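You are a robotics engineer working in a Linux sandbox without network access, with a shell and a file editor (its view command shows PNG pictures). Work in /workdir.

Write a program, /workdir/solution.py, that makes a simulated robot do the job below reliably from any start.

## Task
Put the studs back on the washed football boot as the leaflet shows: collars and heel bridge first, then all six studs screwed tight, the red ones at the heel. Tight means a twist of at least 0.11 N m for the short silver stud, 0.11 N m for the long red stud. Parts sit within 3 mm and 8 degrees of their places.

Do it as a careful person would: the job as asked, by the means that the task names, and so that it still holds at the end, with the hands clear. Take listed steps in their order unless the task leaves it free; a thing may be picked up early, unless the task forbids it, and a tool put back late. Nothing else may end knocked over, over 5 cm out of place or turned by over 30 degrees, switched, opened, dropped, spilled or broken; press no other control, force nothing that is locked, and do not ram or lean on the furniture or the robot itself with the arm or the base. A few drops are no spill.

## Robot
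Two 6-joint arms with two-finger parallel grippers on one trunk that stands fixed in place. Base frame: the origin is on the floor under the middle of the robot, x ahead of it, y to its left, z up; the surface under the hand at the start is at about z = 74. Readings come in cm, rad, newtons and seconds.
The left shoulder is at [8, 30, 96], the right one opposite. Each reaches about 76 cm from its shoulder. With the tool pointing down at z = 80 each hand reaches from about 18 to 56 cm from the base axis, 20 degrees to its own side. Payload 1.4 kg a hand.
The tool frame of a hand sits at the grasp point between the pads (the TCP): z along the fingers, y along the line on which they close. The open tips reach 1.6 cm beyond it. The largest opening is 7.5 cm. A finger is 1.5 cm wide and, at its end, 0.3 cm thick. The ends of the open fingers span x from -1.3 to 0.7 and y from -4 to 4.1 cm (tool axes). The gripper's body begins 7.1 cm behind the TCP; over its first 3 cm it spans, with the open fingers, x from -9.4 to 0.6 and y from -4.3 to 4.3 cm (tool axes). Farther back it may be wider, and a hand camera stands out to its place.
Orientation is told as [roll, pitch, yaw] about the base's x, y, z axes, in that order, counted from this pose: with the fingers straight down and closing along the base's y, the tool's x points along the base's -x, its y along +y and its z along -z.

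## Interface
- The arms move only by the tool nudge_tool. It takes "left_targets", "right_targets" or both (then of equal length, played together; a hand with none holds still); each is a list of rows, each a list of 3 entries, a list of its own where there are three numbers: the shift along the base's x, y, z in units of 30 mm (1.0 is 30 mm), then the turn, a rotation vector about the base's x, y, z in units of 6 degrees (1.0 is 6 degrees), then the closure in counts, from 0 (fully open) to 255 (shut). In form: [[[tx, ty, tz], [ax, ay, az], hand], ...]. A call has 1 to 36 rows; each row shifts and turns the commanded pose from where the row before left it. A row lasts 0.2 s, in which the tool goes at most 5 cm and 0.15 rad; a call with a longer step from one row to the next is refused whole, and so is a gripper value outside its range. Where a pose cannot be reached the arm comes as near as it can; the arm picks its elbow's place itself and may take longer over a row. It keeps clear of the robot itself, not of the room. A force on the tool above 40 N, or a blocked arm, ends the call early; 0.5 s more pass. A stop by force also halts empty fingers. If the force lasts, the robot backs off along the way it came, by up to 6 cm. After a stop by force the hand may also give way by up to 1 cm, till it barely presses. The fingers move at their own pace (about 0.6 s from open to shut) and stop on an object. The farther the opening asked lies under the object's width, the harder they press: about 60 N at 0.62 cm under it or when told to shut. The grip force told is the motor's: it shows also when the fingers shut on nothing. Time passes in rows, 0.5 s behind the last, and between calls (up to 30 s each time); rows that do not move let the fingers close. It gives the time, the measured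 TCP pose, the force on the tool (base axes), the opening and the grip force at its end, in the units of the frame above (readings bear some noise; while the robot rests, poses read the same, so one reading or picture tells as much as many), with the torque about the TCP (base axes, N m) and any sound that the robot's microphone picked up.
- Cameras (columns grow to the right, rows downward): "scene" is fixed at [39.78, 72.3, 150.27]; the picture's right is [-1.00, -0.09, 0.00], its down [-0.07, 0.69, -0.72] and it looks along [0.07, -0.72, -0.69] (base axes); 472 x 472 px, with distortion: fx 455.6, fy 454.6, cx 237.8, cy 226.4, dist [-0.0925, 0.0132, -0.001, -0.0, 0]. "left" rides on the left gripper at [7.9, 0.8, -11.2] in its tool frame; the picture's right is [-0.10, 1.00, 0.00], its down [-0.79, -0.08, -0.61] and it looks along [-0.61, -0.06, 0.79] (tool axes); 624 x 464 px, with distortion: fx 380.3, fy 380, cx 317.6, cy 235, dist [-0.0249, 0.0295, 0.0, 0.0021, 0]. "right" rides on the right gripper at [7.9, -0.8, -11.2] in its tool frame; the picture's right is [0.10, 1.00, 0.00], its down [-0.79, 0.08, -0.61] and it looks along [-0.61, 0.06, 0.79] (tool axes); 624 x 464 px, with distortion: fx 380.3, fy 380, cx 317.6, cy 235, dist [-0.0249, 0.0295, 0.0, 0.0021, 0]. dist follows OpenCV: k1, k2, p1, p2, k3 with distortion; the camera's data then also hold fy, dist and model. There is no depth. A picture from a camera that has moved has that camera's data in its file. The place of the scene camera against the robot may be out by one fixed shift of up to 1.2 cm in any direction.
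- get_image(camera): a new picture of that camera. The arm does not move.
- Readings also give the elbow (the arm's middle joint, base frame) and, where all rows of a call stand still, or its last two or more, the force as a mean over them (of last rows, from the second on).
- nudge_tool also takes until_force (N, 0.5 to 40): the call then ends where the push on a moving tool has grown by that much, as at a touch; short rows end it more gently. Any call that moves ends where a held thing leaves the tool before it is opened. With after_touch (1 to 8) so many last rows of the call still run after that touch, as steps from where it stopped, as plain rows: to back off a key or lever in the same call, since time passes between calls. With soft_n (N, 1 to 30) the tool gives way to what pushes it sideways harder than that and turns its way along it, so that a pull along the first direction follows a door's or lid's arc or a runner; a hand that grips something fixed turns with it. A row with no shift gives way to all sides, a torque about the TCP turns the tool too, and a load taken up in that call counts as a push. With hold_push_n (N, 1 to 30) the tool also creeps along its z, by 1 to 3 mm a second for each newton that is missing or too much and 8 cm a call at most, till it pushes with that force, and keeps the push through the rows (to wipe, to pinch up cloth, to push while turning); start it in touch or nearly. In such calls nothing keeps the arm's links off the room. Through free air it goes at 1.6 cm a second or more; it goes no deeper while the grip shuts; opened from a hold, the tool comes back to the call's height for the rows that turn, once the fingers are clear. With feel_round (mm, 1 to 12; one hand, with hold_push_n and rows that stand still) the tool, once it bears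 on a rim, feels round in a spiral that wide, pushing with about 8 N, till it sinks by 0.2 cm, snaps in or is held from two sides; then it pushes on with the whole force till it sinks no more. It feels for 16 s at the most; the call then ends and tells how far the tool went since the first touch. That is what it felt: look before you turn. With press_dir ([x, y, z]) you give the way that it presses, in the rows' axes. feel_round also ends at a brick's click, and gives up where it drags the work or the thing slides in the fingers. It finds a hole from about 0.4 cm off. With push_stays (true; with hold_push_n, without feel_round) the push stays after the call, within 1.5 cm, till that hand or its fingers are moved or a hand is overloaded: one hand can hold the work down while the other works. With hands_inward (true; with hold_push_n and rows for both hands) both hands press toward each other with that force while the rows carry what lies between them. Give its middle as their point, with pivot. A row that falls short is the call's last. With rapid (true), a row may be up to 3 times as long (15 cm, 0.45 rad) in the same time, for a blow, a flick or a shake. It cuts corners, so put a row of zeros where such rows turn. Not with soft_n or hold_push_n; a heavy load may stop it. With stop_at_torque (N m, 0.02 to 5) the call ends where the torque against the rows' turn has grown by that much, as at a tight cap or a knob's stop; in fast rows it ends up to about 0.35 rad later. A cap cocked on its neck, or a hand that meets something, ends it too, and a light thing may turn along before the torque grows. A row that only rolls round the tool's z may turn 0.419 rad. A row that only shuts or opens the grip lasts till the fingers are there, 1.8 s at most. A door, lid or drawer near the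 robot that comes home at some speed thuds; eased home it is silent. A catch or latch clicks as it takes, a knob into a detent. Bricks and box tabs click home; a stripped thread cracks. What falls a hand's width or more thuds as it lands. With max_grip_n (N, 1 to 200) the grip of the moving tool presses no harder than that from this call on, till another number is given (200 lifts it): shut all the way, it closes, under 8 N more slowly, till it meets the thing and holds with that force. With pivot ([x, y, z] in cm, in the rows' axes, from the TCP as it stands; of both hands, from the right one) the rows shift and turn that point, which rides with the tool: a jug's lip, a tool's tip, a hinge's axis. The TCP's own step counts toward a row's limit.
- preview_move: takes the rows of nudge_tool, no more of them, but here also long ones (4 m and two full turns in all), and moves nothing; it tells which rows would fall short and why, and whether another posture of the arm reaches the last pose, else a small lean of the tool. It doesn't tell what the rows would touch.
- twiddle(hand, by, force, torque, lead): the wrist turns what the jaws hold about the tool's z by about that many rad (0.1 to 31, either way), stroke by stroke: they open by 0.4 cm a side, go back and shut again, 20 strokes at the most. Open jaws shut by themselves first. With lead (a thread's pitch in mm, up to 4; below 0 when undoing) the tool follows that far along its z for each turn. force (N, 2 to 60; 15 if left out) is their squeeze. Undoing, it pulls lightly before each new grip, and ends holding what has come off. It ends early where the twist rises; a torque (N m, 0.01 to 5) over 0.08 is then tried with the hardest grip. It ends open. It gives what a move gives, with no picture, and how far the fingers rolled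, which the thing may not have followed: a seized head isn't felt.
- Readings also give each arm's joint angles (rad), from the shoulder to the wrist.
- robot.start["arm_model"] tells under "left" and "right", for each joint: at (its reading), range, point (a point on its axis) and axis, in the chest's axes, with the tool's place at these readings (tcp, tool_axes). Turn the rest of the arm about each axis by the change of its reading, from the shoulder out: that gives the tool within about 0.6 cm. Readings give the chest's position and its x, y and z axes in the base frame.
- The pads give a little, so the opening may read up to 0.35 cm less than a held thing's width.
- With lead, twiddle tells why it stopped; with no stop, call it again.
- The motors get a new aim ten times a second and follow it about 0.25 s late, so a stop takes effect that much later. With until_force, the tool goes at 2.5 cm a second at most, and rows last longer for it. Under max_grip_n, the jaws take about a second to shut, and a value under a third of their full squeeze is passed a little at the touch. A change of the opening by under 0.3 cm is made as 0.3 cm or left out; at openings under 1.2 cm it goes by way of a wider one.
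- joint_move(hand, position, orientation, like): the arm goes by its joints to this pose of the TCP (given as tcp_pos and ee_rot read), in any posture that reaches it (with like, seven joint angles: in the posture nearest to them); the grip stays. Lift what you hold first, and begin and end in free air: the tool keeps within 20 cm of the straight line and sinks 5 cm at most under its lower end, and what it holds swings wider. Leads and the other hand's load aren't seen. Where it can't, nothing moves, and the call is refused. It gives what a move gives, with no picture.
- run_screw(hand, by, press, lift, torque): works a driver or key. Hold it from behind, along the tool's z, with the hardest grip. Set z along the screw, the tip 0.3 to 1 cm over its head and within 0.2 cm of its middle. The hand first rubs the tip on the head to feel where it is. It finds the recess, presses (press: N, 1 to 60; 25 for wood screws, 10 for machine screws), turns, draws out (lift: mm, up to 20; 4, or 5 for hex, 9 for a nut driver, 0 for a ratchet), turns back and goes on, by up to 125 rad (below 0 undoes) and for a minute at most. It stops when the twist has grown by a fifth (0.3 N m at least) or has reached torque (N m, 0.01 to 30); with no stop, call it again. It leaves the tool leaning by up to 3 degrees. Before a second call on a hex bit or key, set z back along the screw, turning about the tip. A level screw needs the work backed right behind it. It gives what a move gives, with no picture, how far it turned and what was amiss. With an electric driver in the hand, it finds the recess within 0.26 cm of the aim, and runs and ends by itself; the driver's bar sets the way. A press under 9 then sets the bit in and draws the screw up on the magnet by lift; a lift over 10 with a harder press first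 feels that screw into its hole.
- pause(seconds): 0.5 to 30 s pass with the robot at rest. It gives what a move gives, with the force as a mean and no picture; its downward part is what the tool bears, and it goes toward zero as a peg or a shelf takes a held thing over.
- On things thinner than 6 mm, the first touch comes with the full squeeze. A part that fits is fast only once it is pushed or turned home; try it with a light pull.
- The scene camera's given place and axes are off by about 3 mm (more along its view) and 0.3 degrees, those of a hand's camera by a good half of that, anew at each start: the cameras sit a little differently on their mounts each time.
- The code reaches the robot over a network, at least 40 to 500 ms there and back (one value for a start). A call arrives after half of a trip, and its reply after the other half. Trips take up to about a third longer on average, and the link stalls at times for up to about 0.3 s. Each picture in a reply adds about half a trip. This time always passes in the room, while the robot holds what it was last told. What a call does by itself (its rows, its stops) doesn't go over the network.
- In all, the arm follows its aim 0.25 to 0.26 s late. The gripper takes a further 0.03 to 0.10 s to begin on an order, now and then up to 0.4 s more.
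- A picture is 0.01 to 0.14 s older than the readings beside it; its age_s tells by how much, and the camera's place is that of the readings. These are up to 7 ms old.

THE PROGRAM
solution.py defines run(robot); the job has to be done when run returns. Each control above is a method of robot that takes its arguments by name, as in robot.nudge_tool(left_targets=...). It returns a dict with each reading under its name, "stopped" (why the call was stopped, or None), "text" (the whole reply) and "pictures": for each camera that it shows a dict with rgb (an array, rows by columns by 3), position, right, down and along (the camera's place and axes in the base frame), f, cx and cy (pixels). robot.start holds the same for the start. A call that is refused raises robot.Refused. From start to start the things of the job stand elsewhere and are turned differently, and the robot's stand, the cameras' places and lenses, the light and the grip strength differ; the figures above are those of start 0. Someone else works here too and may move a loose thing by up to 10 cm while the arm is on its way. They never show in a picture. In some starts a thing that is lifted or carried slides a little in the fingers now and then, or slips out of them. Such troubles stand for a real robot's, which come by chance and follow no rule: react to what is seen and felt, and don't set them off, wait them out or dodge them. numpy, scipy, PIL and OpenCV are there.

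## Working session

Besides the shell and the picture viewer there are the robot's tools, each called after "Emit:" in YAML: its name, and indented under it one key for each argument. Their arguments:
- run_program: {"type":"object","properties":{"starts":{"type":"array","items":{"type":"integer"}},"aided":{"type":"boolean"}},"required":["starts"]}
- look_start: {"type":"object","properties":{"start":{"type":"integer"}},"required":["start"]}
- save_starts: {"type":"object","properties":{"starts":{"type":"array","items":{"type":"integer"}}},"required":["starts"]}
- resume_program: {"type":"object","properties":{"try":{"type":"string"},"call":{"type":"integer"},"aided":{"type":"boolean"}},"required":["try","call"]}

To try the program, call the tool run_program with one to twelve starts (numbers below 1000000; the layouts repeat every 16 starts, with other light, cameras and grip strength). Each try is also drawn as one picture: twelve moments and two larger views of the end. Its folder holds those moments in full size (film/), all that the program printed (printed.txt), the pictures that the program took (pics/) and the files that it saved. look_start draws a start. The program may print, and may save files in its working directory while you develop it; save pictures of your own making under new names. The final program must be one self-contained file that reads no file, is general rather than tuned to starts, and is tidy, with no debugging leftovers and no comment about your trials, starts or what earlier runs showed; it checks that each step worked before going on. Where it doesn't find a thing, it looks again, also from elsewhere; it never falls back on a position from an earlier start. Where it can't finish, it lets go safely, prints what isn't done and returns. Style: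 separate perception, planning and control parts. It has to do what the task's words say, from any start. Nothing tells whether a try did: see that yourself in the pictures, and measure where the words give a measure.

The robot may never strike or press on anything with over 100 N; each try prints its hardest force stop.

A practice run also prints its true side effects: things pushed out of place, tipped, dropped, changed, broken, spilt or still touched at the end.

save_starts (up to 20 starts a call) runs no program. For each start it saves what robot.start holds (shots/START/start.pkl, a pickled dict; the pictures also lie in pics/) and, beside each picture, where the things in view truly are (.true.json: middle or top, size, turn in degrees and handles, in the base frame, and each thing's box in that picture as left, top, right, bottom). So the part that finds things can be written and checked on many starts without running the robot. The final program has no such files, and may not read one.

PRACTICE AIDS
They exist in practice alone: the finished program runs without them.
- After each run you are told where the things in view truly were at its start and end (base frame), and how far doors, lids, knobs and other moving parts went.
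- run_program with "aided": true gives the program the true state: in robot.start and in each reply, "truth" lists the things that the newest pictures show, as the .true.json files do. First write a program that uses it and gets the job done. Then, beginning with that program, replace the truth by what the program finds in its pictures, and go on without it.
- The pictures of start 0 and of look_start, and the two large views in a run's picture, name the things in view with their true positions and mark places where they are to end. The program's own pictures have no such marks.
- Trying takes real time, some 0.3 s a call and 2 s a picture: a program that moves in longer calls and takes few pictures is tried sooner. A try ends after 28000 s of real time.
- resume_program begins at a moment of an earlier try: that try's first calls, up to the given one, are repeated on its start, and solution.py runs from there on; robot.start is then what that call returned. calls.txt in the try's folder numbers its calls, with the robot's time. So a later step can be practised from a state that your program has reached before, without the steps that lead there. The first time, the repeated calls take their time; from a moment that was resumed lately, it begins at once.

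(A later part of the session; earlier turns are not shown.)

```bash
cd /workdir; cat src/c_vision.py src/d_belief.py
```

```text
# =============================================================================
# Perception: pictures
# =============================================================================

class Picture:
    """One picture with its lens, and colour maps made from it on demand."""

    def __init__(self, data):
        self.focal = np.array([data["f"], data.get("fy", data["f"])], float)
        self.centre = np.array([data["cx"], data["cy"]], float)
        self.dist = np.array(data.get("dist", np.zeros(5)), float)
        u, _, v = np.linalg.svd(np.array([data["right"], data["down"], data["along"]], float).T)
        self.told = Pose(data["position"], u @ v)
        rgb = np.asarray(data["rgb"], np.float32)[..., :3]
        self.size = np.array(rgb.shape[1::-1])
        grey = rgb.mean(axis=2)
        mid = (grey > 45) & (grey < 215)
        cast = np.median(rgb[mid] / grey[mid, None], axis=0) if mid.any() else np.ones(3, np.float32)
        self.rgb = cv2.GaussianBlur(rgb / cast, (0, 0), 0.6)
        self.grey = self.rgb.mean(axis=2)
        self.maps = {}

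    def project(self, camera, points):
        """Pixels of world points; those behind or far beside the camera land far outside."""
        q = camera.local(np.atleast_2d(points))
        xy = q[:, :2] / np.maximum(q[:, 2:], 1e-3)
        xy[q[:, 2] < 0.5] = 9.0
        x, y = np.clip(xy, -1.5, 1.5).T
        k1, k2, p1, p2, k3 = self.dist
        rr = np.minimum(x * x + y * y, 2.0)
        gain = 1 + rr * (k1 + rr * (k2 + rr * k3))
        bent = xy * gain[:, None] + np.c_[2 * p1 * x * y + p2 * (rr + 2 * x * x),
                                          p1 * (rr + 2 * y * y) + 2 * p2 * x * y]
        return bent * self.focal + self.centre

    def pixel_rate(self, camera, points):
        """Change of each point's pixel with its world position (n x 2 x 3)."""
        here = self.project(camera, points)
        return np.stack([(self.project(camera, points + step) - here) / 1e-3
                         for step in 1e-3 * np.eye(3)], axis=2)

    def rays(self, camera, pixels):
        lens = np.array([[self.focal[0], 0, self.centre[0]], [0, self.focal[1], self.centre[1]], [0, 0, 1]])
        xy = cv2.undistortPoints(np.array(pixels, float).reshape(-1, 1, 2), lens, self.dist).reshape(-1, 2)
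        rays = np.c_[xy, np.ones(len(xy))] @ camera.R.T
        return rays / np.linalg.norm(rays, axis=1, keepdims=True)

    def on_level(self, camera, pixels, z):
        rays = self.rays(camera, pixels)
        return camera.p + rays * ((z - camera.p[2]) / np.minimum(rays[:, 2:], -1e-3))

    def contains(self, pixels, border=4):
        return np.all((pixels >= border) & (pixels < self.size - border), axis=1)

    def colour(self, hue):
        """Two maps of a hue: one that drops by about 1 across its outline, one linear in light."""
        if hue not in self.maps:
            r, g, b = np.moveaxis(self.rgb, 2, 0)
            if hue == "yellow":
                maps = np.clip(((g - b) / (g + 20) - 0.06) / 0.14, 0, 1), g - b
            elif hue == "brass":
                maps = np.log(np.maximum(r - b, 0) + 25) / 0.8, r - 0.9 * b
            elif hue == "red":
                maps = np.clip(((r - g) / (r + 20) - 0.3) / 0.2, 0, 1), r - 1.3 * g
            elif hue == "wood":
                maps = np.clip(((r - b) / (r + 20) - 0.12) / 0.18, 0, 1), r - b
            elif hue == "any":
                maps = np.log(self.grey + 20) / 0.2, self.grey
            else:
                maps = -np.log(self.grey + 20) / 0.3, -self.grey
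            self.maps[hue] = maps
        return self.maps[hue]


def sample(image, pixels):
    flat = np.asarray(pixels, float).reshape(-1, 2)
    values = ndimage.map_coordinates(image, flat.T[::-1], order=1, mode="nearest")
    return values.reshape(np.shape(pixels)[:-1])


class Outline:
    """Points along the visible silhouette of a shape, with their pixels and outward normals."""

    def __init__(self, picture, camera, shape, pose, covers=(), count=36):
        points, normals, owners = [np.zeros((0, 3))], [np.zeros((0, 2))], [np.zeros(0)]
        for k, piece in enumerate(shape.pieces):
            if camera.local(pose.apply(piece))[:, 2].min() < 1.5:
                continue
            pixels = picture.project(camera, pose.apply(piece))
            ring = cv2.convexHull(pixels.astype(np.float32), returnPoints=False).ravel()
            after = np.roll(ring, -1)
            edges = pixels[after] - pixels[ring]
            lengths = np.linalg.norm(edges, axis=1) + 1e-9
            ends = np.cumsum(lengths)
            n = int(np.clip(ends[-1] / 2.5, 12, count))
            along = (np.arange(n) + 0.5) / n * ends[-1]
            i = np.searchsorted(ends, along)
            part = 1 - (ends[i] - along) / lengths[i]
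            points.append(piece[ring[i]] + part[:, None] * (piece[after[i]] - piece[ring[i]]))
            normals.append(edges[i, ::-1] * [1, -1] / lengths[i, None])
            owners.append(np.full(n, k))
        self.points, self.normals, owners = np.vstack(points), np.vstack(normals), np.concatenate(owners)
        eye = pose.local(camera.p)
        self.keep(~shape.blocks(eye, eye + 1.5 * (self.points - eye), 0.04, skip=owners))
        self.whole = max(len(self.points), 1)
        world = pose.apply(self.points)
        seen = picture.contains(picture.project(camera, world), 6)
        for cover, place in covers:
            seen &= ~cover.blocks(place.local(camera.p), place.local(world), 0.05)
        self.keep(seen)
        self.pixels = picture.project(camera, pose.apply(self.points))

    def keep(self, chosen):
        self.points, self.normals = self.points[chosen], self.normals[chosen]
        if hasattr(self, "pixels"):
            self.pixels = self.pixels[chosen]

    def best_shift(self, picture, hue, reach):
        """The shift in the picture at which the outline fits best, and a score up to 1."""
        reach = int(reach)
        pad = reach + 4
        share = np.pad(picture.colour(hue)[0], pad, mode="edge")
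        total = np.zeros((2 * reach + 1,) * 2, np.float32)
        for pixel, normal in zip(self.pixels, self.normals):
            (u, v), (a, b) = (np.rint(pixel + side * normal).astype(int) + pad - reach for side in (-1.5, 2.5))
            drop = share[v:v + len(total), u:u + len(total)] - share[b:b + len(total), a:a + len(total)]
            total += np.clip(np.abs(drop) if hue == "any" else drop, -0.5, 1)
        total = cv2.GaussianBlur(total, (0, 0), 1.0) / len(self.pixels)
        v, u = np.unravel_index(total.argmax(), total.shape)
        return np.array([u, v], float) - reach, float(total[v, u])

    def edges(self, picture, hue, reach):
        """How far out along each normal the true edge lies, and which edges are clear."""
        steps = np.arange(-reach - 3, reach + 3.01, 0.5)
        aside = self.normals[:, ::-1] * [1, -1]
        lines = self.pixels[:, None] + steps[:, None] * self.normals[:, None]
        share, strength = (np.mean([sample(image, lines + k * aside[:, None]) for k in (-1, 0, 1)], axis=0)
                           for image in picture.colour(hue))
        drop = ndimage.correlate1d(share, [0.25] * 4 + [0] + [-0.25] * 4, axis=1)
        fall = -np.gradient(strength, axis=1)
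        if hue == "any":
            drop, fall = np.abs(drop), np.abs(fall)
        drop = np.minimum(drop, 1.0)
        rough = np.argmax(np.where(np.abs(steps) <= reach, drop - 0.03 * np.abs(steps), -9), axis=1)
        near = np.abs(steps - steps[rough, None] + 0.25) <= 2.3
        fall = np.maximum(fall, 0) * near
        fall = np.maximum(fall - 0.5 * fall.max(axis=1, keepdims=True), 0) + 1e-9 * near
        return fall @ steps / fall.sum(axis=1), drop[np.arange(len(rough)), rough] > 0.35

# =============================================================================
# Perception: one Kalman filter over the arms' errors and the places of things
# =============================================================================

def carried(rate, lever):
    """Rate of a frame's twist, taken about a point that lies at lever from its origin."""
    return np.vstack([rate[:3] + np.cross(rate[3:].T, lever).T, rate[3:]])


class Belief:
    """Mean and covariance of all unknowns; each hand, camera and thing owns a slot in them."""

    def __init__(self):
        self.mean, self.cov = np.zeros(0), np.zeros((0, 0))

    def new_slot(self, spread):
        first, count = len(self.mean), len(spread)
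        self.mean, self.cov = np.pad(self.mean, (0, count)), np.pad(self.cov, (0, count))
        slot = slice(first, first + count)
        self.loosen(slot, spread)
        return slot

    def rate(self, slot, columns):
        rate = np.zeros((len(columns), len(self.mean)))
        rate[:, slot] = columns
        return rate

    def loosen(self, slot, spread):
        self.cov[slot, slot] += np.diag(np.square(spread))

    def fade(self, slot, kept):
        self.mean[slot] *= kept
        self.cov[slot] *= kept
        self.cov[:, slot] *= kept

    def derive(self, slot, rate):
        """Restart a slot at zero, as uncertain as the given function of all unknowns."""
        change = np.eye(len(self.mean))
        change[slot] = rate
        self.mean[slot] = 0
        self.cov = change @ self.cov @ change.T

    def spread(self, rate):
        return np.sqrt(np.maximum(np.einsum("ij,jk,ik->i", rate, self.cov, rate), 0))

    def correct(self, rate, miss, noise, prior=None):
        """Take in measurements that miss their prediction; with prior, as a step of an iteration."""
        mean, cov = prior or (self.mean, self.cov)
        gain = np.linalg.solve(rate @ cov @ rate.T + noise, rate @ cov).T
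        self.mean = mean + gain @ (miss + rate @ (self.mean - mean))
        cov = cov - gain @ rate @ cov
        self.cov = (cov + cov.T) / 2


class Hand:
    """Where a tool truly is: its reading, the arm's smooth error, the swing joint's play, and a drift."""

    DRIFT = np.array([0.06] * 3 + [0.004] * 3)
    PLAY = 0.0028

    def __init__(self, belief, side):
        self.belief, self.side, self.model = belief, side, ARMS[side]
        self.errors = belief.new_slot(np.ones(22))
        self.drift = belief.new_slot(self.DRIFT)
        self.reading = self.q = self.basis = self.force = self.torque = None
        self.width = self.grip_force = self.slack = 0.0

    def read(self, reply):
        roll, pitch, yaw = reply[self.side + "_ee_rot"]
        self.move_to(Pose(reply[self.side + "_tcp_pos"], rot_z(yaw) @ rot_y(pitch) @ rot_x(roll) @ TOOL_DOWN))
        self.width, self.grip_force = reply[self.side + "_gripper_width"], reply[self.side + "_grip_force"]
        self.force, self.torque = (np.array(reply[self.side + key], float) for key in ("_force", "_torque"))

    def move_to(self, reading):
        q = self.model.solve(reading)
        if self.reading is not None:
            step = self.reading.twist_to(reading)
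            moved = np.linalg.norm(step[:3]) + 10 * np.linalg.norm(step[3:])
            kept = np.exp(-(moved + 3 * min(moved, 0.4)) / 10)
            self.belief.fade(self.drift, kept)
            self.belief.loosen(self.drift, self.DRIFT * np.sqrt(1 - kept**2))
            self.slack = np.clip(self.slack - (q[0] - self.q[0]), -self.PLAY, self.PLAY)
        self.reading, self.q, self.basis = reading, q, self.model.error_basis(q)

    @property
    def pose(self):
        twist = self.basis @ self.belief.mean[self.errors] + self.belief.mean[self.drift]
        return self.reading.twisted(twist).turned(rot_z(self.slack), self.model.base)

    def rate(self):
        return self.belief.rate(self.errors, self.basis) + self.belief.rate(self.drift, np.eye(6))

    def reading_for(self, pose):
        """What the motors will read when the tool truly is at the pose, the play aside."""
        reading = pose
        for _ in range(3):
            error = self.model.error_basis(self.model.solve(reading)) @ self.belief.mean[self.errors]
            reading = pose.twisted(-error - self.belief.mean[self.drift])
        return reading

    def joints_for(self, pose):
        return self.model.solve(self.reading_for(pose))

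    def pose_at(self, q):
        return self.model.forward(q).twisted(self.model.error_basis(q) @ self.belief.mean[self.errors])

    def body(self, q, spheres):
        """The arm's spheres at these joint readings, after those that are given in tool axes."""
        return np.vstack([np.c_[self.pose_at(q).apply(spheres[:, :3]), spheres[:, 3]], self.model.links(q)])


class Thing:
    """A rigid body or camera that stands in the room or rides on a holder; parts are (shape, place) pairs."""

    def __init__(self, belief, pose, spread, parts=(), holder=None):
        self.belief, self.nominal, self.parts, self.holder = belief, pose, list(parts), holder
        self.slot = belief.new_slot(spread)

    @property
    def local(self):
        return self.nominal.twisted(self.belief.mean[self.slot])

    @property
    def pose(self):
        return self.holder.pose @ self.local if self.holder else self.local

    def rate(self):
        if not self.holder:
            return self.belief.rate(self.slot, np.eye(6))
        base = self.holder.pose
        return (self.belief.rate(self.slot, np.kron(np.eye(2), base.R))
                + carried(self.holder.rate(), base.R @ self.local.p))

    def hand_to(self, holder):
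        """From now on it rides on the holder, or stands in the room if that is None."""
        pose, rate = self.pose, self.rate()
        if holder:
            base = holder.pose
            rate = np.kron(np.eye(2), base.R.T) @ (rate - carried(holder.rate(), pose.p - base.p))
            pose = base.inverse() @ pose
        self.belief.derive(self.slot, rate)
        self.nominal, self.holder = pose, holder

    def put(self, pose, spread, holder=None):
        """Forget what was known and assume the pose, given in the holder's frame."""
        self.belief.fade(self.slot, 0.0)
        self.belief.loosen(self.slot, spread)
        self.nominal, self.holder = pose, holder

    def loosen(self, spread):
        self.belief.loosen(self.slot, spread)

    def solids(self):
        pose = self.pose
        return [(shape, pose @ place) for shape, place in self.parts]


class View:
    """A picture from a known camera; fits the outlines of things to it and so corrects the belief."""

    def __init__(self, picture, camera, room, grippers, spheres):
        self.picture, self.camera, self.room, self.belief = picture, camera, room, camera.belief
        self.grippers, self.spheres = grippers, spheres

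    def free(self, covers):
        """A mask of the pixels that show neither the robot nor any of these things."""
        picture, camera = self.picture, self.camera.pose
        free = np.ones(picture.grey.shape, np.uint8)
        for shape, pose in [solid for thing in (*self.grippers, *covers) if thing for solid in thing.solids()]:
            for piece in shape.pieces:
                points = pose.apply(piece)
                points = points[camera.local(points)[:, 2] > 0.6]
                if len(points) > 2:
                    cv2.fillConvexPoly(free, cv2.convexHull(np.int32(np.rint(picture.project(camera, points)))), 0)
        for *centre, radius in self.spheres:
            depth = camera.local(centre)[2]
            if depth > 2 * radius:
                pixel = np.rint(picture.project(camera, centre)[0])
                cv2.circle(free, (int(pixel[0]), int(pixel[1])), int(picture.focal[0] * (radius + 1.5) / depth), 0, -1)
        return cv2.erode(free, np.ones((7, 7), np.uint8), borderValue=0)

    def outline(self, thing, part):
        shape, place = part
        covers = [solid for other in (*self.grippers, *self.room.things())
                  for solid, own in zip(other.solids(), other.parts) if own is not part]
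        outline = Outline(self.picture, self.camera.pose, shape, thing.pose @ place, covers)
        return outline if len(outline.points) >= max(8, 0.3 * outline.whole) else None

    def pixel_rate(self, thing, points):
        """Change of the pixels of a thing's world points with all unknowns (n x 2 x unknowns)."""
        camera = self.camera.pose
        rate = carried(thing.rate(), camera.p - thing.pose.p) - self.camera.rate()
        slope = self.picture.pixel_rate(camera, points)
        return np.concatenate([slope, np.cross((points - camera.p)[:, None], slope)], axis=2) @ rate

    def tie(self, thing, points, pixels, noise=2.0):
        """Correct the belief so that points of a thing fall on these pixels."""
        prior = self.belief.mean.copy(), self.belief.cov.copy()
        for _ in range(3):
            world = thing.pose.apply(points)
            miss = (pixels - self.picture.project(self.camera.pose, world)).ravel()
            self.belief.correct(np.vstack(self.pixel_rate(thing, world)), miss, np.eye(len(miss)) * noise**2, prior)

    def lock_on(self, targets):
        """Search each target within its uncertainty, the best first; gives those that were found."""
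        found, pending = [], list(targets)
        while pending:
            trials = []
            for thing, part in pending:
                outline = self.outline(thing, part)
                if outline:
                    rate = self.pixel_rate(thing, (thing.pose @ part[1]).apply([part[0].middle]))[0]
                    reach = np.clip(3.5 * self.belief.spread(rate).max() + 2, 3, 45)
                    shift, score = outline.best_shift(self.picture, part[0].hue, reach)
                    if score > 0.4:
                        trials.append((score * min(len(outline.points), 24), thing, part, rate, shift))
            if not trials:
                break
            _, thing, part, rate, shift = max(trials, key=lambda trial: trial[0])
            self.belief.correct(rate, shift, np.eye(2) * 1.5**2)
            found.append((thing, part))
            pending = [(trial[1], trial[2]) for trial in trials if trial[2] is not part]
        return found

    def edge_terms(self, thing, part, reach):
        outline = self.outline(thing, part)
        if not outline:
            return None
        miss, clear = outline.edges(self.picture, part[0].hue, reach)
        if clear.sum() < 6:
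            return None
        points, normals, miss = outline.points[clear], outline.normals[clear], miss[clear]
        rate = np.einsum("ni,nij->nj", normals, self.pixel_rate(thing, (thing.pose @ part[1]).apply(points)))
        noise = np.diag(0.4**2 * (1 + (miss / (0.3 * reach))**2)) + 0.3**2 + 0.2**2 * normals @ normals.T
        return rate, miss, noise, np.sum(np.abs(miss) < 1.2) / len(clear)

    def agreement(self, thing):
        """The share of a thing's visible outline that lies where it is believed to."""
        terms = self.edge_terms(thing, thing.parts[0], 4)
        return terms[3] if terms else 0.0

    def fit(self, *things):
        """Gives, for each part that was seen, the share of its visible outline that fits."""
        prior = self.belief.mean.copy(), self.belief.cov.copy()
        found = self.lock_on([(thing, part) for thing in things for part in thing.parts if part[0].hue])
        shares = {}
        for reach in (4, 3, 2, 2):
            terms = {part: term for thing, part in found for term in [self.edge_terms(thing, part, reach)] if term}
            if not terms:
                self.belief.mean, self.belief.cov = prior
                return {}
            rates, misses, noises, fits = zip(*terms.values())
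            self.belief.correct(np.vstack(rates), np.concatenate(misses), block_diag(*noises), prior)
            shares = dict(zip(terms, fits))
        return shares
```

```bash
cd /workdir; cat src/e_finding.py src/f_room.py
```

```text
# =============================================================================
# Perception: finding things
# =============================================================================

Patch = namedtuple("Patch", "middle bearing length width window own surround whole")
Sighting = namedtuple("Sighting", "kind place bearing")
SEEN_SIZES = {"collar": ((1.6, 2.8), (0.8, 2.8)), "red stud": ((1.2, 3.2), (0.9, 2.4)),
              "bridge": ((5.0, 7.2), (1.5, 3.0)), "silver stud": ((1.1, 3.4), (0.5, 2.6))}


class TopView:
    """A view redrawn from straight above on one level; clear marks the cells that nothing known hides."""

    def __init__(self, view, centre, half, scale, covers):
        self.scale, self.corner = scale, np.array(centre, float) - [half, half, 0]
        picture, camera, count = view.picture, view.camera.pose, int(2 * half)
        cells = (np.stack(np.meshgrid(np.arange(count), np.arange(count)), axis=-1) + 0.5) * scale - 0.5
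        pixels = picture.project(camera, self.place(cells.reshape(-1, 2))).reshape(count, count, 2)
        pixels = cv2.resize(pixels.astype(np.float32), None, fx=scale, fy=scale)
        self.eye = camera.p
        self.clear = cv2.remap(view.free(covers), pixels, None, cv2.INTER_NEAREST) > 0
        self.rgb = cv2.remap(picture.rgb, pixels, None, cv2.INTER_LINEAR)
        self.grey = self.rgb.mean(axis=2)

    def place(self, cells):
        cells = np.atleast_2d(cells)
        return self.corner + np.c_[(cells + 0.5) / self.scale, np.zeros(len(cells))]

    def cell(self, points):
        return (np.asarray(points)[..., :2] - self.corner[:2]) * self.scale - 0.5

    def blurred(self, image, sigma):
        return cv2.GaussianBlur(np.float32(image), (0, 0), sigma * self.scale)

    def typical(self, image, span):
        return cv2.medianBlur(np.clip(image, 0, 255).astype(np.uint8), int(span * self.scale) | 1).astype(np.float32)


def find_sockets(view):
    """The boot's pose, with the numbers and pixels of the brass sockets that show; None where it doesn't."""
    top = TopView(view, [45, 0, TABLE_Z + SEAT_HEIGHT + BOSS.middle[2]], 64, 5, ())
    red, green, blue = np.moveaxis(top.rgb, 2, 0)
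    warmth = np.clip(red - blue - 5, 0, 60) * (top.clear & (red > green) & (green > blue))
    glint = top.blurred(warmth, 0.35) - top.blurred(warmth, 1.0)
    dark = top.typical(top.grey, 3.5) < 0.8 * np.median(view.picture.grey[view.picture.grey > 70])
    rows, columns = np.nonzero((glint == ndimage.maximum_filter(glint, 9)) & (glint > 2) & dark & top.clear)
    order = np.argsort(-glint[rows, columns])[:24]
    places = top.place(np.c_[columns, rows][order])
    spots, pattern = places[:, 0] + 1j * places[:, 1], SOCKETS[:, 0] + 1j * SOCKETS[:, 1]
    sole = box(np.linspace(-2, 2, 5), np.linspace(-20, 1, 22), (0,))
    plain = np.float32(top.clear & (top.grey < 1.4 * top.typical(top.grey, 3.5) + 5) & dark)
    best, result = 0.0, None
    for (i, j), (a, b) in itertools.product(itertools.permutations(range(len(spots)), 2),
                                            ((0, 5), (1, 4), (0, 3), (1, 2), (2, 5), (3, 4))):
        turn = (spots[j] - spots[i]) / (pattern[b] - pattern[a])
        if not 0.82 < abs(turn) < 1.22:
            continue
        origin = spots[i] - turn * pattern[a]
        gaps = np.abs(origin + turn * pattern[:, None] - spots)
        seen = gaps.min(axis=1) < 0.8
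        score = np.sum(1.2 - gaps.min(axis=1)[seen])
        if seen.sum() >= 4 and score > best:
            pose = Pose([origin.real, origin.imag, TABLE_Z + SEAT_HEIGHT], rot_z(np.angle(turn)))
            cells = top.cell(Pose(pose.p, abs(turn) * pose.R).apply(sole))
            if sample(plain, cells).mean() > 0.9 * max(sample(np.float32(top.clear), cells).mean(), 0.4):
                pixels = view.picture.project(view.camera.pose, places[gaps.argmin(axis=1)[seen]])
                best, result = score, (pose, np.flatnonzero(seen), pixels)
    return result


def find_leaflet(view, near, covers):
    """The pose of the leaflet that stands behind a point, told by its print, and a score up to 1."""
    picture, camera, free = view.picture, view.camera.pose, view.free(covers)
    blur = 0.7 * picture.focal[0] / (np.linalg.norm(camera.p - near) + 20)
    light = cv2.GaussianBlur(picture.grey * free, (0, 0), blur) / (cv2.GaussianBlur(np.float32(free), (0, 0), blur) + 1e-3)

    def poses(guesses):
        return [Pose([*near[:2], TABLE_Z], rot_z(yaw)) @ Pose([behind, aside, 0]) for yaw, behind, aside in guesses]

    def scores(guesses):
        pixels = picture.project(camera, np.vstack([pose.apply(PAGE_POINTS) for pose in poses(guesses)]))
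        u, v = np.rint(np.clip(pixels, 0, picture.size - 1)).astype(int).T.reshape(2, len(guesses), -1)
        seen = free[v, u].astype(float)
        count = seen.sum(axis=1, keepdims=True) + 1e-6
        a, b = ((x - np.sum(x * seen, axis=1, keepdims=True) / count) * seen for x in (light[v, u], PAGE_SHADES))
        likeness = np.sum(a * b, axis=1) / np.sqrt(np.sum(a * a, axis=1) * np.sum(b * b, axis=1) + 1e-6)
        return likeness * np.minimum(count[:, 0] / 170, 1)

    step = np.array([5 * DEG, 2.0, 2.0])
    guesses = box(bearing(near) + step[0] * np.arange(-9, 10), np.arange(6, 31, 2), np.arange(-24, 25, 2))
    for _ in range(4):
        step = step / 2
        best = guesses[np.argsort(-scores(guesses))[:4]]
        guesses = (best[:, None] + box(*[(-1, 0, 1)] * 3) * step).reshape(-1, 3)
    return poses(best)[0], scores(best)[0]


def patches(top, mask, least):
    """Connected patches of a mask: middle, bearing, length, width and the patch's own cells and surround."""
    count, labels, stats, _ = cv2.connectedComponentsWithStats(np.uint8(mask))
    pad = int(1.5 * top.scale)
    for k in range(1, count):
        left, up, wide, high, area = stats[k]
        if area >= least * top.scale**2 and max(wide, high) < 25 * top.scale:
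            window = np.s_[max(up - pad, 0):up + high + pad, max(left - pad, 0):left + wide + pad]
            own = ndimage.binary_fill_holes(labels[window] == k)
            rows, columns = np.nonzero(own)
            points = top.place(np.c_[columns + window[1].start, rows + window[0].start])
            spreads, axes = np.linalg.eigh(np.cov(points[:, :2].T))
            width, length = np.ptp(points[:, :2] @ axes, axis=0) + 1 / top.scale
            away = ndimage.distance_transform_edt(~own) / top.scale
            yield Patch(points.mean(axis=0), bearing(axes[:, 1]), length, width, window, own,
                        (away > 0.6) & (away < 1.4), top.clear[window][away < 0.4].mean() > 0.97)


def find_block(view, near, reach, covers):
    """The pose of the wooden block, where most of it shows."""
    top = TopView(view, [*near[:2], TABLE_Z + BLOCK_HEIGHT * 0.6], reach + 8, 4, covers)
    red, green, blue = np.moveaxis(top.rgb, 2, 0)
    wood = np.uint8(top.clear & (red - blue > 0.25 * (red + 20)) & (red > 1.1 * green))
    wood = cv2.morphologyEx(wood, cv2.MORPH_CLOSE, np.ones((7, 7), np.uint8))
    best = None
    for patch in patches(top, wood, 70):
        _, (a, b), angle = cv2.minAreaRect(cv2.findNonZero(np.uint8(patch.own)))
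        length, width = max(a, b) / top.scale, min(a, b) / top.scale
        if 11.5 < length < 17.5 and 7.2 < width < 12 and level_gap(patch.middle, near) < reach:
            best = Pose([*patch.middle[:2], TABLE_Z], rot_z(angle * DEG + (a < b) * np.pi / 2))
    return best


def stud_at(view, free, hole):
    """What stands in a hole of the block: a kind of stud or "nothing"; None where the view doesn't tell."""
    pixels = view.picture.project(view.camera.pose, hole + lathe((0.25, 0.7), (0.25, 0.9), (0.1, 1.0), sides=6))
    if sample(free, pixels).min() < 1:
        return None
    red, wood = (sample(view.picture.colour(hue)[0], pixels).mean() for hue in ("red", "wood"))
    return "red stud" if red > 0.5 else "nothing" if wood > 0.8 else "silver stud"


def find_parts(view, near, reach, covers):
    """Sightings (kind, place, bearing) of the small parts that lie on the table."""
    top = TopView(view, [*near[:2], TABLE_Z + 0.6], reach + 6, 6, covers)
    if not top.clear.any():
        return []
    red, green, blue = np.moveaxis(top.rgb, 2, 0)
    table = np.median(top.grey[top.clear])
    ground = top.typical(np.where(top.clear, top.grey, table), 7)
    contrast = np.log((top.grey + 10) / (ground + 10)) * top.clear
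    colourful = np.ptp(top.rgb, axis=2) > 0.25 * (top.grey + 20)
    bare = top.clear & ~colourful & (np.abs(contrast) < 0.15) & (np.abs(np.log((ground + 1) / table)) < 0.6)
    close = np.ones((5, 5), np.uint8)
    masks = {"collar": (green - blue > 0.3 * (green + 20)) & (green > 0.72 * red),
             "red stud": red - green > 0.4 * (red + 20),
             "bridge": (contrast > 0.17) & ~colourful,
             "silver stud": (np.abs(contrast) > 0.17) & ~colourful}
    sightings = []
    for kind, mask in masks.items():
        lengths, widths = SEEN_SIZES[kind]
        for patch in patches(top, cv2.morphologyEx(np.uint8(mask & top.clear), cv2.MORPH_CLOSE, close), 0.4):
            smear = 1.2 * level_gap(patch.middle, top.eye) / (top.eye[2] - TABLE_Z)
            fits = lengths[0] < patch.length < lengths[1] + smear and widths[0] < patch.width < widths[1] + smear / 2
            alone = bare[patch.window][patch.surround].sum() / max(top.clear[patch.window][patch.surround].sum(), 1)
            glints = kind != "silver stud" or contrast[patch.window][patch.own].max() > 0.25
            if (fits and glints and patch.whole and alone > (0.7 if kind == "silver stud" else 0.35)
                    and level_gap(patch.middle, near) < reach and smear < 2.6
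                    and all(level_gap(patch.middle, other.place) > (3.2 if other.kind == "bridge" else 1.8) for other in sightings)):
                sightings.append(Sighting(kind, patch.middle * [1, 1, 0] + TABLE_Z * UP, patch.bearing))
    return sightings

# =============================================================================
# Perception: what stands where
# =============================================================================

class Part(Thing):
    """A collar, bridge or stud; its holder is a hand, the block, the boot, or None on the table."""

    def __init__(self, belief, kind, pose, spread, holder=None):
        super().__init__(belief, pose, spread, [(SHAPES[kind], Pose())], holder)
        self.kind = kind

    @property
    def middle(self):
        return self.pose.apply(SHAPES[self.kind].middle)


class Room:
    """All that has been found so far."""

    def __init__(self, belief):
        self.belief = belief
        self.platform = Thing(belief, Pose(), np.zeros(6), [(PLATFORM, Pose())])
        self.boot = self.leaflet = self.block = None
        self.leaflet_score, self.parts, self.oriented = 0.0, [], set()

    def things(self):
        return [thing for thing in (self.platform, self.boot, self.leaflet, self.block) if thing] + self.parts

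    def held_by(self, holder):
        return [part for part in self.parts if part.holder is holder]

    def loose(self, kind):
        return [part for part in self.parts if part.kind == kind and part.holder in (None, self.block)]

    def forget(self, part):
        self.parts = [other for other in self.parts if other is not part]

    def study(self, view):
        """Take in whatever a wide view shows."""
        self.spot_boot(view)
        if self.boot:
            self.spot_leaflet(view)
            self.spot_block(view)
            self.spot_parts(view)

    def spot_boot(self, view):
        """Find the boot by its sockets, or, once a camera has done so, follow their outlines."""
        if view.camera in self.oriented:
            return self.fit_boot(view)
        found = find_sockets(view)
        if not found:
            return {}
        pose, numbers, pixels = found
        boot = self.boot or Thing(self.belief, pose, [5, 5, 0.2, 0, 0, 0.2],
                                  [(BOSS, Pose(socket)) for socket in SOCKETS] + [(BOOT, Pose())])
        prior = self.belief.mean.copy(), self.belief.cov.copy()
        view.tie(boot, SOCKETS[numbers] + BOSS.middle, pixels)
        shares = view.fit(boot)
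        if sum(share > 0.5 for share in shares.values()) < 3:
            self.belief.mean, self.belief.cov = prior
            return {}
        self.boot = boot
        self.oriented.add(view.camera)
        return shares

    def fit_boot(self, view, *others):
        return view.fit(self.boot, *self.held_by(self.boot), *others)

    def spot_leaflet(self, view):
        if self.leaflet_score < 0.9 or view.camera.holder is None:
            pose, score = find_leaflet(view, self.boot.pose.apply(BOOT_MIDDLE), [self.boot])
            if score > np.clip(self.leaflet_score, 0.7, 0.9):
                self.leaflet, self.leaflet_score = Thing(self.belief, pose, np.zeros(6), [(LEAFLET, Pose())]), score

    def spot_block(self, view):
        pose = find_block(view, self.boot.pose.apply(BOOT_MIDDLE), 50, [self.platform, self.boot, self.leaflet])
        if pose and (not self.block or level_gap(pose.p, self.block.pose.p) > 2.5
                     or abs(wrap(bearing(pose.R[:, 0]) - bearing(self.block.pose.R[:, 0]), np.pi)) > 0.25):
            self.parts = [part for part in self.parts if not self.block or part.holder is not self.block]
            self.block = Thing(self.belief, pose, [1, 1, 0, 0, 0, 0.12], [(BLOCK, Pose())])
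        if pose and view.fit(self.block):
            self.read_holes(view)

    def read_holes(self, view):
        """Note which kind of stud stands in each of the block's holes."""
        free = view.free([self.platform, self.boot, self.leaflet])
        for hole in BLOCK_HOLES:
            kind = stud_at(view, free, self.block.pose.apply(hole))
            known = [part for part in self.held_by(self.block) if level_gap(part.local.p, hole) < 1]
            if kind and [part.kind for part in known] != [kind]:
                self.parts = [part for part in self.parts if part not in known]
                if kind in SHAPES:
                    self.parts.append(Part(self.belief, kind, Pose(hole), [0.03] * 3 + [0] * 3, self.block))

    def spot_parts(self, view):
        """Note the parts that lie on the table; gives those that this view shows."""
        covers = [thing for thing in self.things() if thing not in self.held_by(None)]
        seen = []
        for sighting in find_parts(view, self.boot.pose.apply(BOOT_MIDDLE), 56, covers):
            known = [part for part in self.held_by(None) if part.kind == sighting.kind and part not in seen
                     and level_gap(part.pose.p, sighting.place) < 3.5]
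            part = min(known, key=lambda part: level_gap(part.pose.p, sighting.place), default=None)
            pose = Pose(sighting.place, rot_z(sighting.bearing))
            spread = [0.6, 0.6, 0, 0, 0, 0.15 * (sighting.kind != "collar")]
            if part:
                part.put(pose, spread)
            else:
                part = Part(self.belief, sighting.kind, pose, spread)
                self.parts.append(part)
            seen.append(part)
        return seen
```

```bash
cd /workdir; cat src/g_planning.py src/h_arm.py
```

```text
# =============================================================================
# Planning: grips, viewpoints and routes
# =============================================================================

Grip = namedtuple("Grip", "tool width merit")        # the tool's pose in the frame of the part
Transfer = namedtuple("Transfer", "score arm part grip goal")
TIP_LIFT = 0.25
OPEN_BY = 1.7
HEX_WIDTH = 1.4


def upright(pose):
    return pose.R[2, 2] > 0.9


def grips_for(kind, pose, exact):
    """The ways to take a part that rests like this; exact ones leave no doubt how it lies in the fingers."""
    if kind == "collar":
        spots = [((0, 0), 0, 2.1, 0.0)]
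    elif kind == "bridge":
        spots = [((-0.2, 0), yaw, 1.2, -0.01 * abs(yaw)) for yaw in ((0,) if exact else (0, -15, 15))]
        if not exact:
            spots += [((-2, 0), yaw, 2.1, -0.1 - 0.005 * abs(yaw)) for yaw in (0, -15, 15, -30, 30)]
            spots += [((0, 0), 90, 6.0, -0.35)]
    else:
        spots = [((0, 0), 0, HEX_WIDTH, 0.0)]
    return [Grip(pinch([*spot, TIP_LIFT], yaw * DEG, tilt * DEG), width, merit - 0.004 * abs(tilt - 33))
            for spot, yaw, width, merit in spots for tilt in (15, 25, 33, 40, 45, 50, 53)]


def like_poses(kind, pose):
    """The poses in which a part looks as it does in this one."""
    turns = np.arange(0, 360, 180 if kind == "bridge" else 10) * DEG
    return [Pose(pose.p, pose.R @ rot_z(turn)) for turn in turns]


def load_spheres(part):
    xs = (-2, 0, 2) if part.kind == "bridge" else (0,)
    return np.c_[part.local.apply([[x, 0, 0.3] for x in xs]), np.full(len(xs), 1.2)]


def off_radial(arm, pose):
    """The angle by which the hand is turned from the arm's own direction."""
    return wrap(bearing(pose.R[:, 1]) - np.pi / 2 - bearing(pose.p - arm.model.base))


class Planner:
    """Plans for the room as it is believed to be now; the ignored things are no obstacles."""

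    def __init__(self, room, *ignored):
        self.room = room
        things = [thing for thing in room.things() if not isinstance(thing.holder, Hand)]
        self.solids = [solid for thing in things if thing not in ignored for solid in thing.solids()]

    def gaps(self, spheres):
        """Each sphere's distance from the nearest obstacle."""
        flat = spheres.reshape(-1, 4)
        gaps = flat[:, 2] - TABLE_Z
        for shape, pose in self.solids:
            local = pose.local(flat[:, :3])
            near = np.linalg.norm(local - shape.middle, axis=1) < shape.radius + 4 + flat[:, 3]
            if near.any():
                gaps[near] = np.minimum(gaps[near], shape.distance(local[near]))
        return (gaps - flat[:, 3]).reshape(spheres.shape[:-1])

    def comfort(self, arm, pose, width, room=0.0):
        """1 where the arm takes the pose with ease and keeps clear, below 0 where it can't."""
        if arm.model.ease(arm.model.solve(pose)) < -0.4:
            return -1.0
        q = arm.hand.joints_for(pose)
        ease = arm.model.ease(q)
        if ease <= 0:
            return ease
        spheres = arm.hand.body(q, hand_spheres(width))
        wanted = np.minimum(0.35 + 0.08 * np.linalg.norm(spheres[:, :3] - pose.apply(FINGER_END), axis=1), 2.5)
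        return min(1.0, ease, np.min((self.gaps(spheres) - room) / wanted))

    def stance(self, arm, kind, pose, grip):
        """The best of the tool's poses with this grip on a part at this pose, and its score."""
        best = (-1.0, None)
        for tool in sorted((like @ grip.tool for like in like_poses(kind, pose)), key=lambda t: abs(off_radial(arm, t))):
            cost = 0.1 * abs(off_radial(arm, tool))
            if 1 - cost <= best[0]:
                break
            comfort = self.comfort(arm, tool, grip.width + OPEN_BY)
            if comfort > 0 and comfort - cost > best[0]:
                best = (comfort - cost, tool)
        return best

    def transfer(self, arms, part, start, goal, least=0.0):
        """The best way to bring a part from one pose to another with one grip, or None."""
        best, grips = None, grips_for(part.kind, start, exact=goal.p[2] > TABLE_Z + BLOCK_HEIGHT)
        for arm, grip in itertools.product(arms, sorted(grips, key=lambda grip: -grip.merit)):
            score = 1.0
            for pose in (start, goal):
                if score + grip.merit > (best.score if best else -1) and score > least:
                    score = min(score, self.stance(arm, part.kind, pose, grip)[0])
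            if score > least and score + grip.merit > (best.score if best else -1):
                best = Transfer(score + grip.merit, arm, part, grip, goal)
        return best

    def free_spots(self, kind, rest):
        """Poses on the open table in front of the boot, for a part that rests as given."""
        boot = self.room.boot.pose
        for x, y in itertools.product((-15, -21), (-9, 3, -21, 15)):
            place = boot.apply([x, y, 0]) * [1, 1, 0] + rest.p * UP
            if self.gaps(np.array([[*place[:2], TABLE_Z + 9, 0], [*place[:2], TABLE_Z + 5, 0]])).min() > 4.9:
                for turn in np.arange(0, 180, 30) if kind == "bridge" else (0,):
                    yield Pose(place, rot_z(turn * DEG) @ rest.R)

    def detour(self, arms, part, goal):
        """A first transfer to a spot on the table from which a second one reaches the goal, or None."""
        best = (0.0, None)
        for spot in self.free_spots(part.kind, part.pose):
            second = self.transfer(arms, part, spot, goal)
            first = second and second.score + 1 > best[0] and self.transfer(arms, part, part.pose, spot)
            if first and min(first.score, second.score) + 1 > best[0]:
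                best = (min(first.score, second.score) + 1, first)
            if best[0] > 1.7:
                break
        return best[1]

    def in_sight(self, eye, point):
        return not any(shape.blocks(pose.local(eye), pose.local([point]), 0.3)[0]
                       for shape, pose in self.solids if shape.radius > 10)

    def viewpoint(self, arm, point, distance, turn=0.0, tilt=15 * DEG):
        """A pose from which the hand's camera sees the point below the fingers, and its score."""
        best = (0.0, None)
        choices = box(np.arange(-80, 81, 20) * DEG, np.arange(0, 51, 10) * DEG, distance * np.array([1, 1.2, 1.5, 2]))
        costs = np.abs(choices - [turn, tilt, distance]) @ [0.25, 0.3, 0.5 / distance]
        for cost, (yaw, lean, reach) in zip(np.sort(costs), choices[np.argsort(costs)]):
            if 2 - cost <= best[0]:
                break
            R = tool_rotation(bearing(point - arm.model.base) + yaw, lean)
            eye = point - reach * R @ [-0.4, 0, 0.917]
            pose = Pose(eye - R @ arm.mount.p, R)
            comfort = self.comfort(arm, pose, 7.5, room=2.5) if self.in_sight(eye, point) else -1
            if comfort > 0 and 1 + comfort - cost > best[0]:
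                best = (1 + comfort - cost, pose)
        return best

    def sweep(self, arm, point, width):
        """The best stroke round an upright axis through a point: score, tilt, first and last yaw."""
        best = (0.0, None, None, None)
        yaws = bearing(point - arm.model.base) + np.arange(-75, 76, 7.5) * DEG
        for tilt in np.array([33, 40, 46, 52, 58]) * DEG:
            comfort = np.array([self.comfort(arm, pinch(point, yaw, tilt), width) for yaw in yaws])
            for steps, gain in ((16, 1.0), (14, 0.9), (8, 0.55), (6, 0.45), (4, 0.1), (2, 0.02)):
                worst = np.lib.stride_tricks.sliding_window_view(comfort, steps + 1).min(axis=1)
                scores = gain * np.minimum(worst / 0.6, 1) * (1 - 0.01 * np.abs(np.arange(len(worst)) + steps / 2 - 10))
                k = scores.argmax()
                if scores[k] * (1 - 0.1 * tilt) > best[0]:
                    best = (scores[k] * (1 - 0.1 * tilt), tilt, yaws[k + steps], yaws[k])
        return best

    def stopovers(self, arm, q):
        """Postures above, behind and beside a given one, for getting to it or away from it."""
        pose, swing = arm.model.forward(q), rot_z(q[0])
        shifts = [[-back, 0, lift] for lift in (4, 9, 16, 24) for back in (0, 5, 12, 22)]
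        shifts += [[-back, aside, lift] for back, lift in ((0, 2), (6, 8)) for aside in (-5, 5)] + [[-6, 0, 1.5]]
        poses = [pose.shifted(swing @ shift) for shift in shifts]
        poses += [Pose(arm.model.base + swing @ [out, 0, 5], tool_rotation(q[0], tilt * DEG)) for out, tilt in ((22, 8), (36, 25))]
        return [q] + [q for q in map(arm.model.solve, poses) if arm.model.ease(q) > 0.3]

    def route(self, arm, goal, spheres):
        """Postures that lead the hand, given as spheres, to a pose; None where there is no clear way."""
        ends = [arm.hand.q, arm.hand.joints_for(goal)]
        bodies = [arm.hand.body(q, spheres) for q in ends]
        end_gaps = [self.gaps(body) for body in bodies]
        known = {}

        def clear(a, b, margin):
            """Whether a leg keeps the margin, which sets in gradually from the route's ends."""
            key = (a.tobytes(), b.tobytes())
            if key not in known:
                path = np.array([arm.hand.body(q, spheres) for q in np.linspace(a, b, int(length(a, b) / 2.5) + 2)])
                known[key] = self.gaps(path), [np.linalg.norm((path - body)[..., :3], axis=2) for body in bodies]
            gaps, ways = known[key]
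            wanted = np.minimum(*[gap - 0.3 + 0.1 * margin * way for gap, way in zip(end_gaps, ways)])
            return np.all(gaps >= np.minimum(wanted, margin))

        def length(a, b):
            return np.linalg.norm((a - b) * [50, 45, 35, 22, 18, 9])

        ways = [(ends[0], a, b, ends[1]) for a, b in itertools.product(*[self.stopovers(arm, q) for q in ends])]
        ways.sort(key=lambda way: sum(length(a, b) + 5 * (a is not b) for a, b in zip(way, way[1:])))
        for margin, way in itertools.product((2.5, 1.6, 0.9), ways):
            if clear(*way[:2], margin) and clear(*way[2:], margin) and clear(*way[1:3], margin):
                return [b for a, b in zip(way, way[1:]) if a is not b]
        return None

# =============================================================================
# Control: one arm
# =============================================================================

class Mishap(Exception):
    """A step did not work."""


def closure_for(width):
    return int(round(np.clip(255 * (1 - width / 7.5), 0, 255)))


def straight_path(start, end, step=2.5):
    twist = start.twist_to(end)
    count = max(1, int(np.ceil(max(np.linalg.norm(twist[:3]) / step, np.linalg.norm(twist[3:]) / 0.12))))
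    return [start.twisted(twist * k / count) for k in range(1, count + 1)]


def joint_path(model, q_start, q_end, step=3.5):
    poses = [model.forward(q_start + (q_end - q_start) * k / 12) for k in range(13)]
    twists = np.array([a.twist_to(b) for a, b in zip(poses, poses[1:])])
    count = int(12 * max(np.linalg.norm(twists[:, :3], axis=1).max() / step,
                         np.linalg.norm(twists[:, 3:], axis=1).max() / 0.125)) + 1
    return [model.forward(q_start + (q_end - q_start) * k / count) for k in range(1, count + 1)]


class Arm:
    """Moves one tool to true poses; aim is the pose that the motors were last told."""

    def __init__(self, rig, side):
        self.rig, self.side, self.model = rig, side, ARMS[side]
        self.hand = Hand(rig.belief, side)
        self.hand.read(rig.robot.start)
        self.aim, self.closure = self.hand.reading, closure_for(self.hand.width)
        self.mount = self.hand.reading.inverse() @ Picture(rig.robot.start["pictures"][side]).told
        self.camera = Thing(rig.belief, self.mount, [0.2] * 3 + [0.002] * 3, holder=self.hand)
        self.gripper = Thing(rig.belief, Pose(), np.zeros(6), holder=self.hand)

    def send(self, aims, closure=None, **options):
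        """Play aims as rows."""
        self.closure = self.closure if closure is None else closure
        for first in range(0, len(aims), 36):
            rows = []
            for aim in aims[first:first + 36]:
                step = self.aim.twist_to(aim)
                rows.append([list(step[:3] / 3), list(step[3:] / (6 * DEG)), self.closure])
                self.aim = aim
            reply = self.rig.robot.nudge_tool(**{self.side + "_targets": rows}, **options)
            self.rig.absorb(reply)
            if reply["stopped"] or "out of reach" in reply["text"]:
                self.aim = self.hand.reading
                raise Mishap(f"the {self.side} arm stopped: {reply['stopped'] or 'out of reach'}")

    def swing(self, q, closure=None):
        self.send(joint_path(self.model, self.model.solve(self.aim), q), closure)

    def shift(self, shift, step=2.5):
        self.send(straight_path(self.aim, self.aim.shifted(shift), step))

    def open(self, width):
        self.send([self.aim], closure_for(width))

    def shut(self, force):
        self.send([self.aim], 255, max_grip_n=force)
        return self.hand.width

    def trim(self, miss):
        """Move the aim by a twist, and on through the swing joint's play."""
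        lever = np.cross(UP, self.hand.pose.p - self.model.base)
        aside = miss[:3] @ lever / np.linalg.norm(lever)
        play = lever * (self.hand.slack + np.sign(aside) * self.hand.PLAY) * (abs(aside) > 0.04)
        self.send(straight_path(self.aim, self.aim.twisted(miss + np.r_[play, 0, 0, 0]), 1.5))

    def settle(self, pose, level=0.1, height=0.15, tries=5):
        """Trim the aim till the tool rests at the pose, in spite of friction and play."""
        for k in range(tries):
            miss = self.hand.pose.twist_to(pose)
            if np.hypot(*miss[:2]) < level and abs(miss[2]) < height:
                break
            self.trim(miss * [1, 1, 1, 0.6, 0.6, 0.6] * (1 if k < 2 else 0.7))

    @property
    def ahead(self):
        return np.cross(self.hand.pose.R[:, 1], UP)

    @property
    def lag(self):
        """How far the tool stays above its aim; it grows with what the tool presses on."""
        return self.hand.reading.p[2] - self.aim.p[2]

    def lower(self, pose, free, beyond=0.4):
        """Go down toward a pose till the tool bears on something; steer only while more than free above it."""
        sunk = 1.0
        while self.lag < (0.75 if sunk < 0.1 else 1.5) and self.hand.pose.p[2] > pose.p[2] - beyond:
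            before = self.hand.pose.p
            steer = 0.7 * (pose.p - before) if before[2] - pose.p[2] > free else -0.08 * self.ahead * (self.lag > 0.3)
            self.trim(np.r_[steer[:2], -0.25, 0, 0, 0])
            sunk = before[2] - self.hand.pose.p[2]

    def wiggle(self, size):
        """Let the aim circle once, so that what bears on a rim may slip in."""
        ahead, turns = self.ahead, np.linspace(0, 3 * np.pi, 13)
        self.send([self.aim.shifted(size * (np.sin(t) * ahead + 0.7 * np.cos(t) * np.cross(UP, ahead))) for t in turns]
                  + [self.aim])

    def relax(self):
        """Take back what the aim presses by."""
        self.shift((self.hand.reading.p - self.aim.p) * 0.7)


class Rig:
    """Both arms and all cameras."""

    def __init__(self, robot):
        self.robot, self.belief = robot, Belief()
        self.arms = [Arm(self, side) for side in SIDES]
        self.room = Room(self.belief)
        self.scene = Thing(self.belief, Picture(robot.start["pictures"]["scene"]).told, [0.7] * 3 + [0.005] * 3)

    def absorb(self, reply):
        for arm in self.arms:
            arm.hand.read(reply)

    def look(self, arm=None, reply=None):
        """A view from a hand's camera, or from the scene camera."""
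        name = arm.side if arm else "scene"
        picture = Picture((reply or self.robot.get_image(camera=name))["pictures"][name])
        if arm:
            arm.hand.move_to(picture.told @ arm.mount.inverse())
            arm.gripper.parts = gripper_parts(arm.hand.width)
        spheres = np.vstack([other.hand.body(other.hand.q, hand_spheres(other.hand.width))
                             for other in self.arms if other is not arm])
        return View(picture, arm.camera if arm else self.scene, self.room, [arm.gripper] if arm else [], spheres)
```

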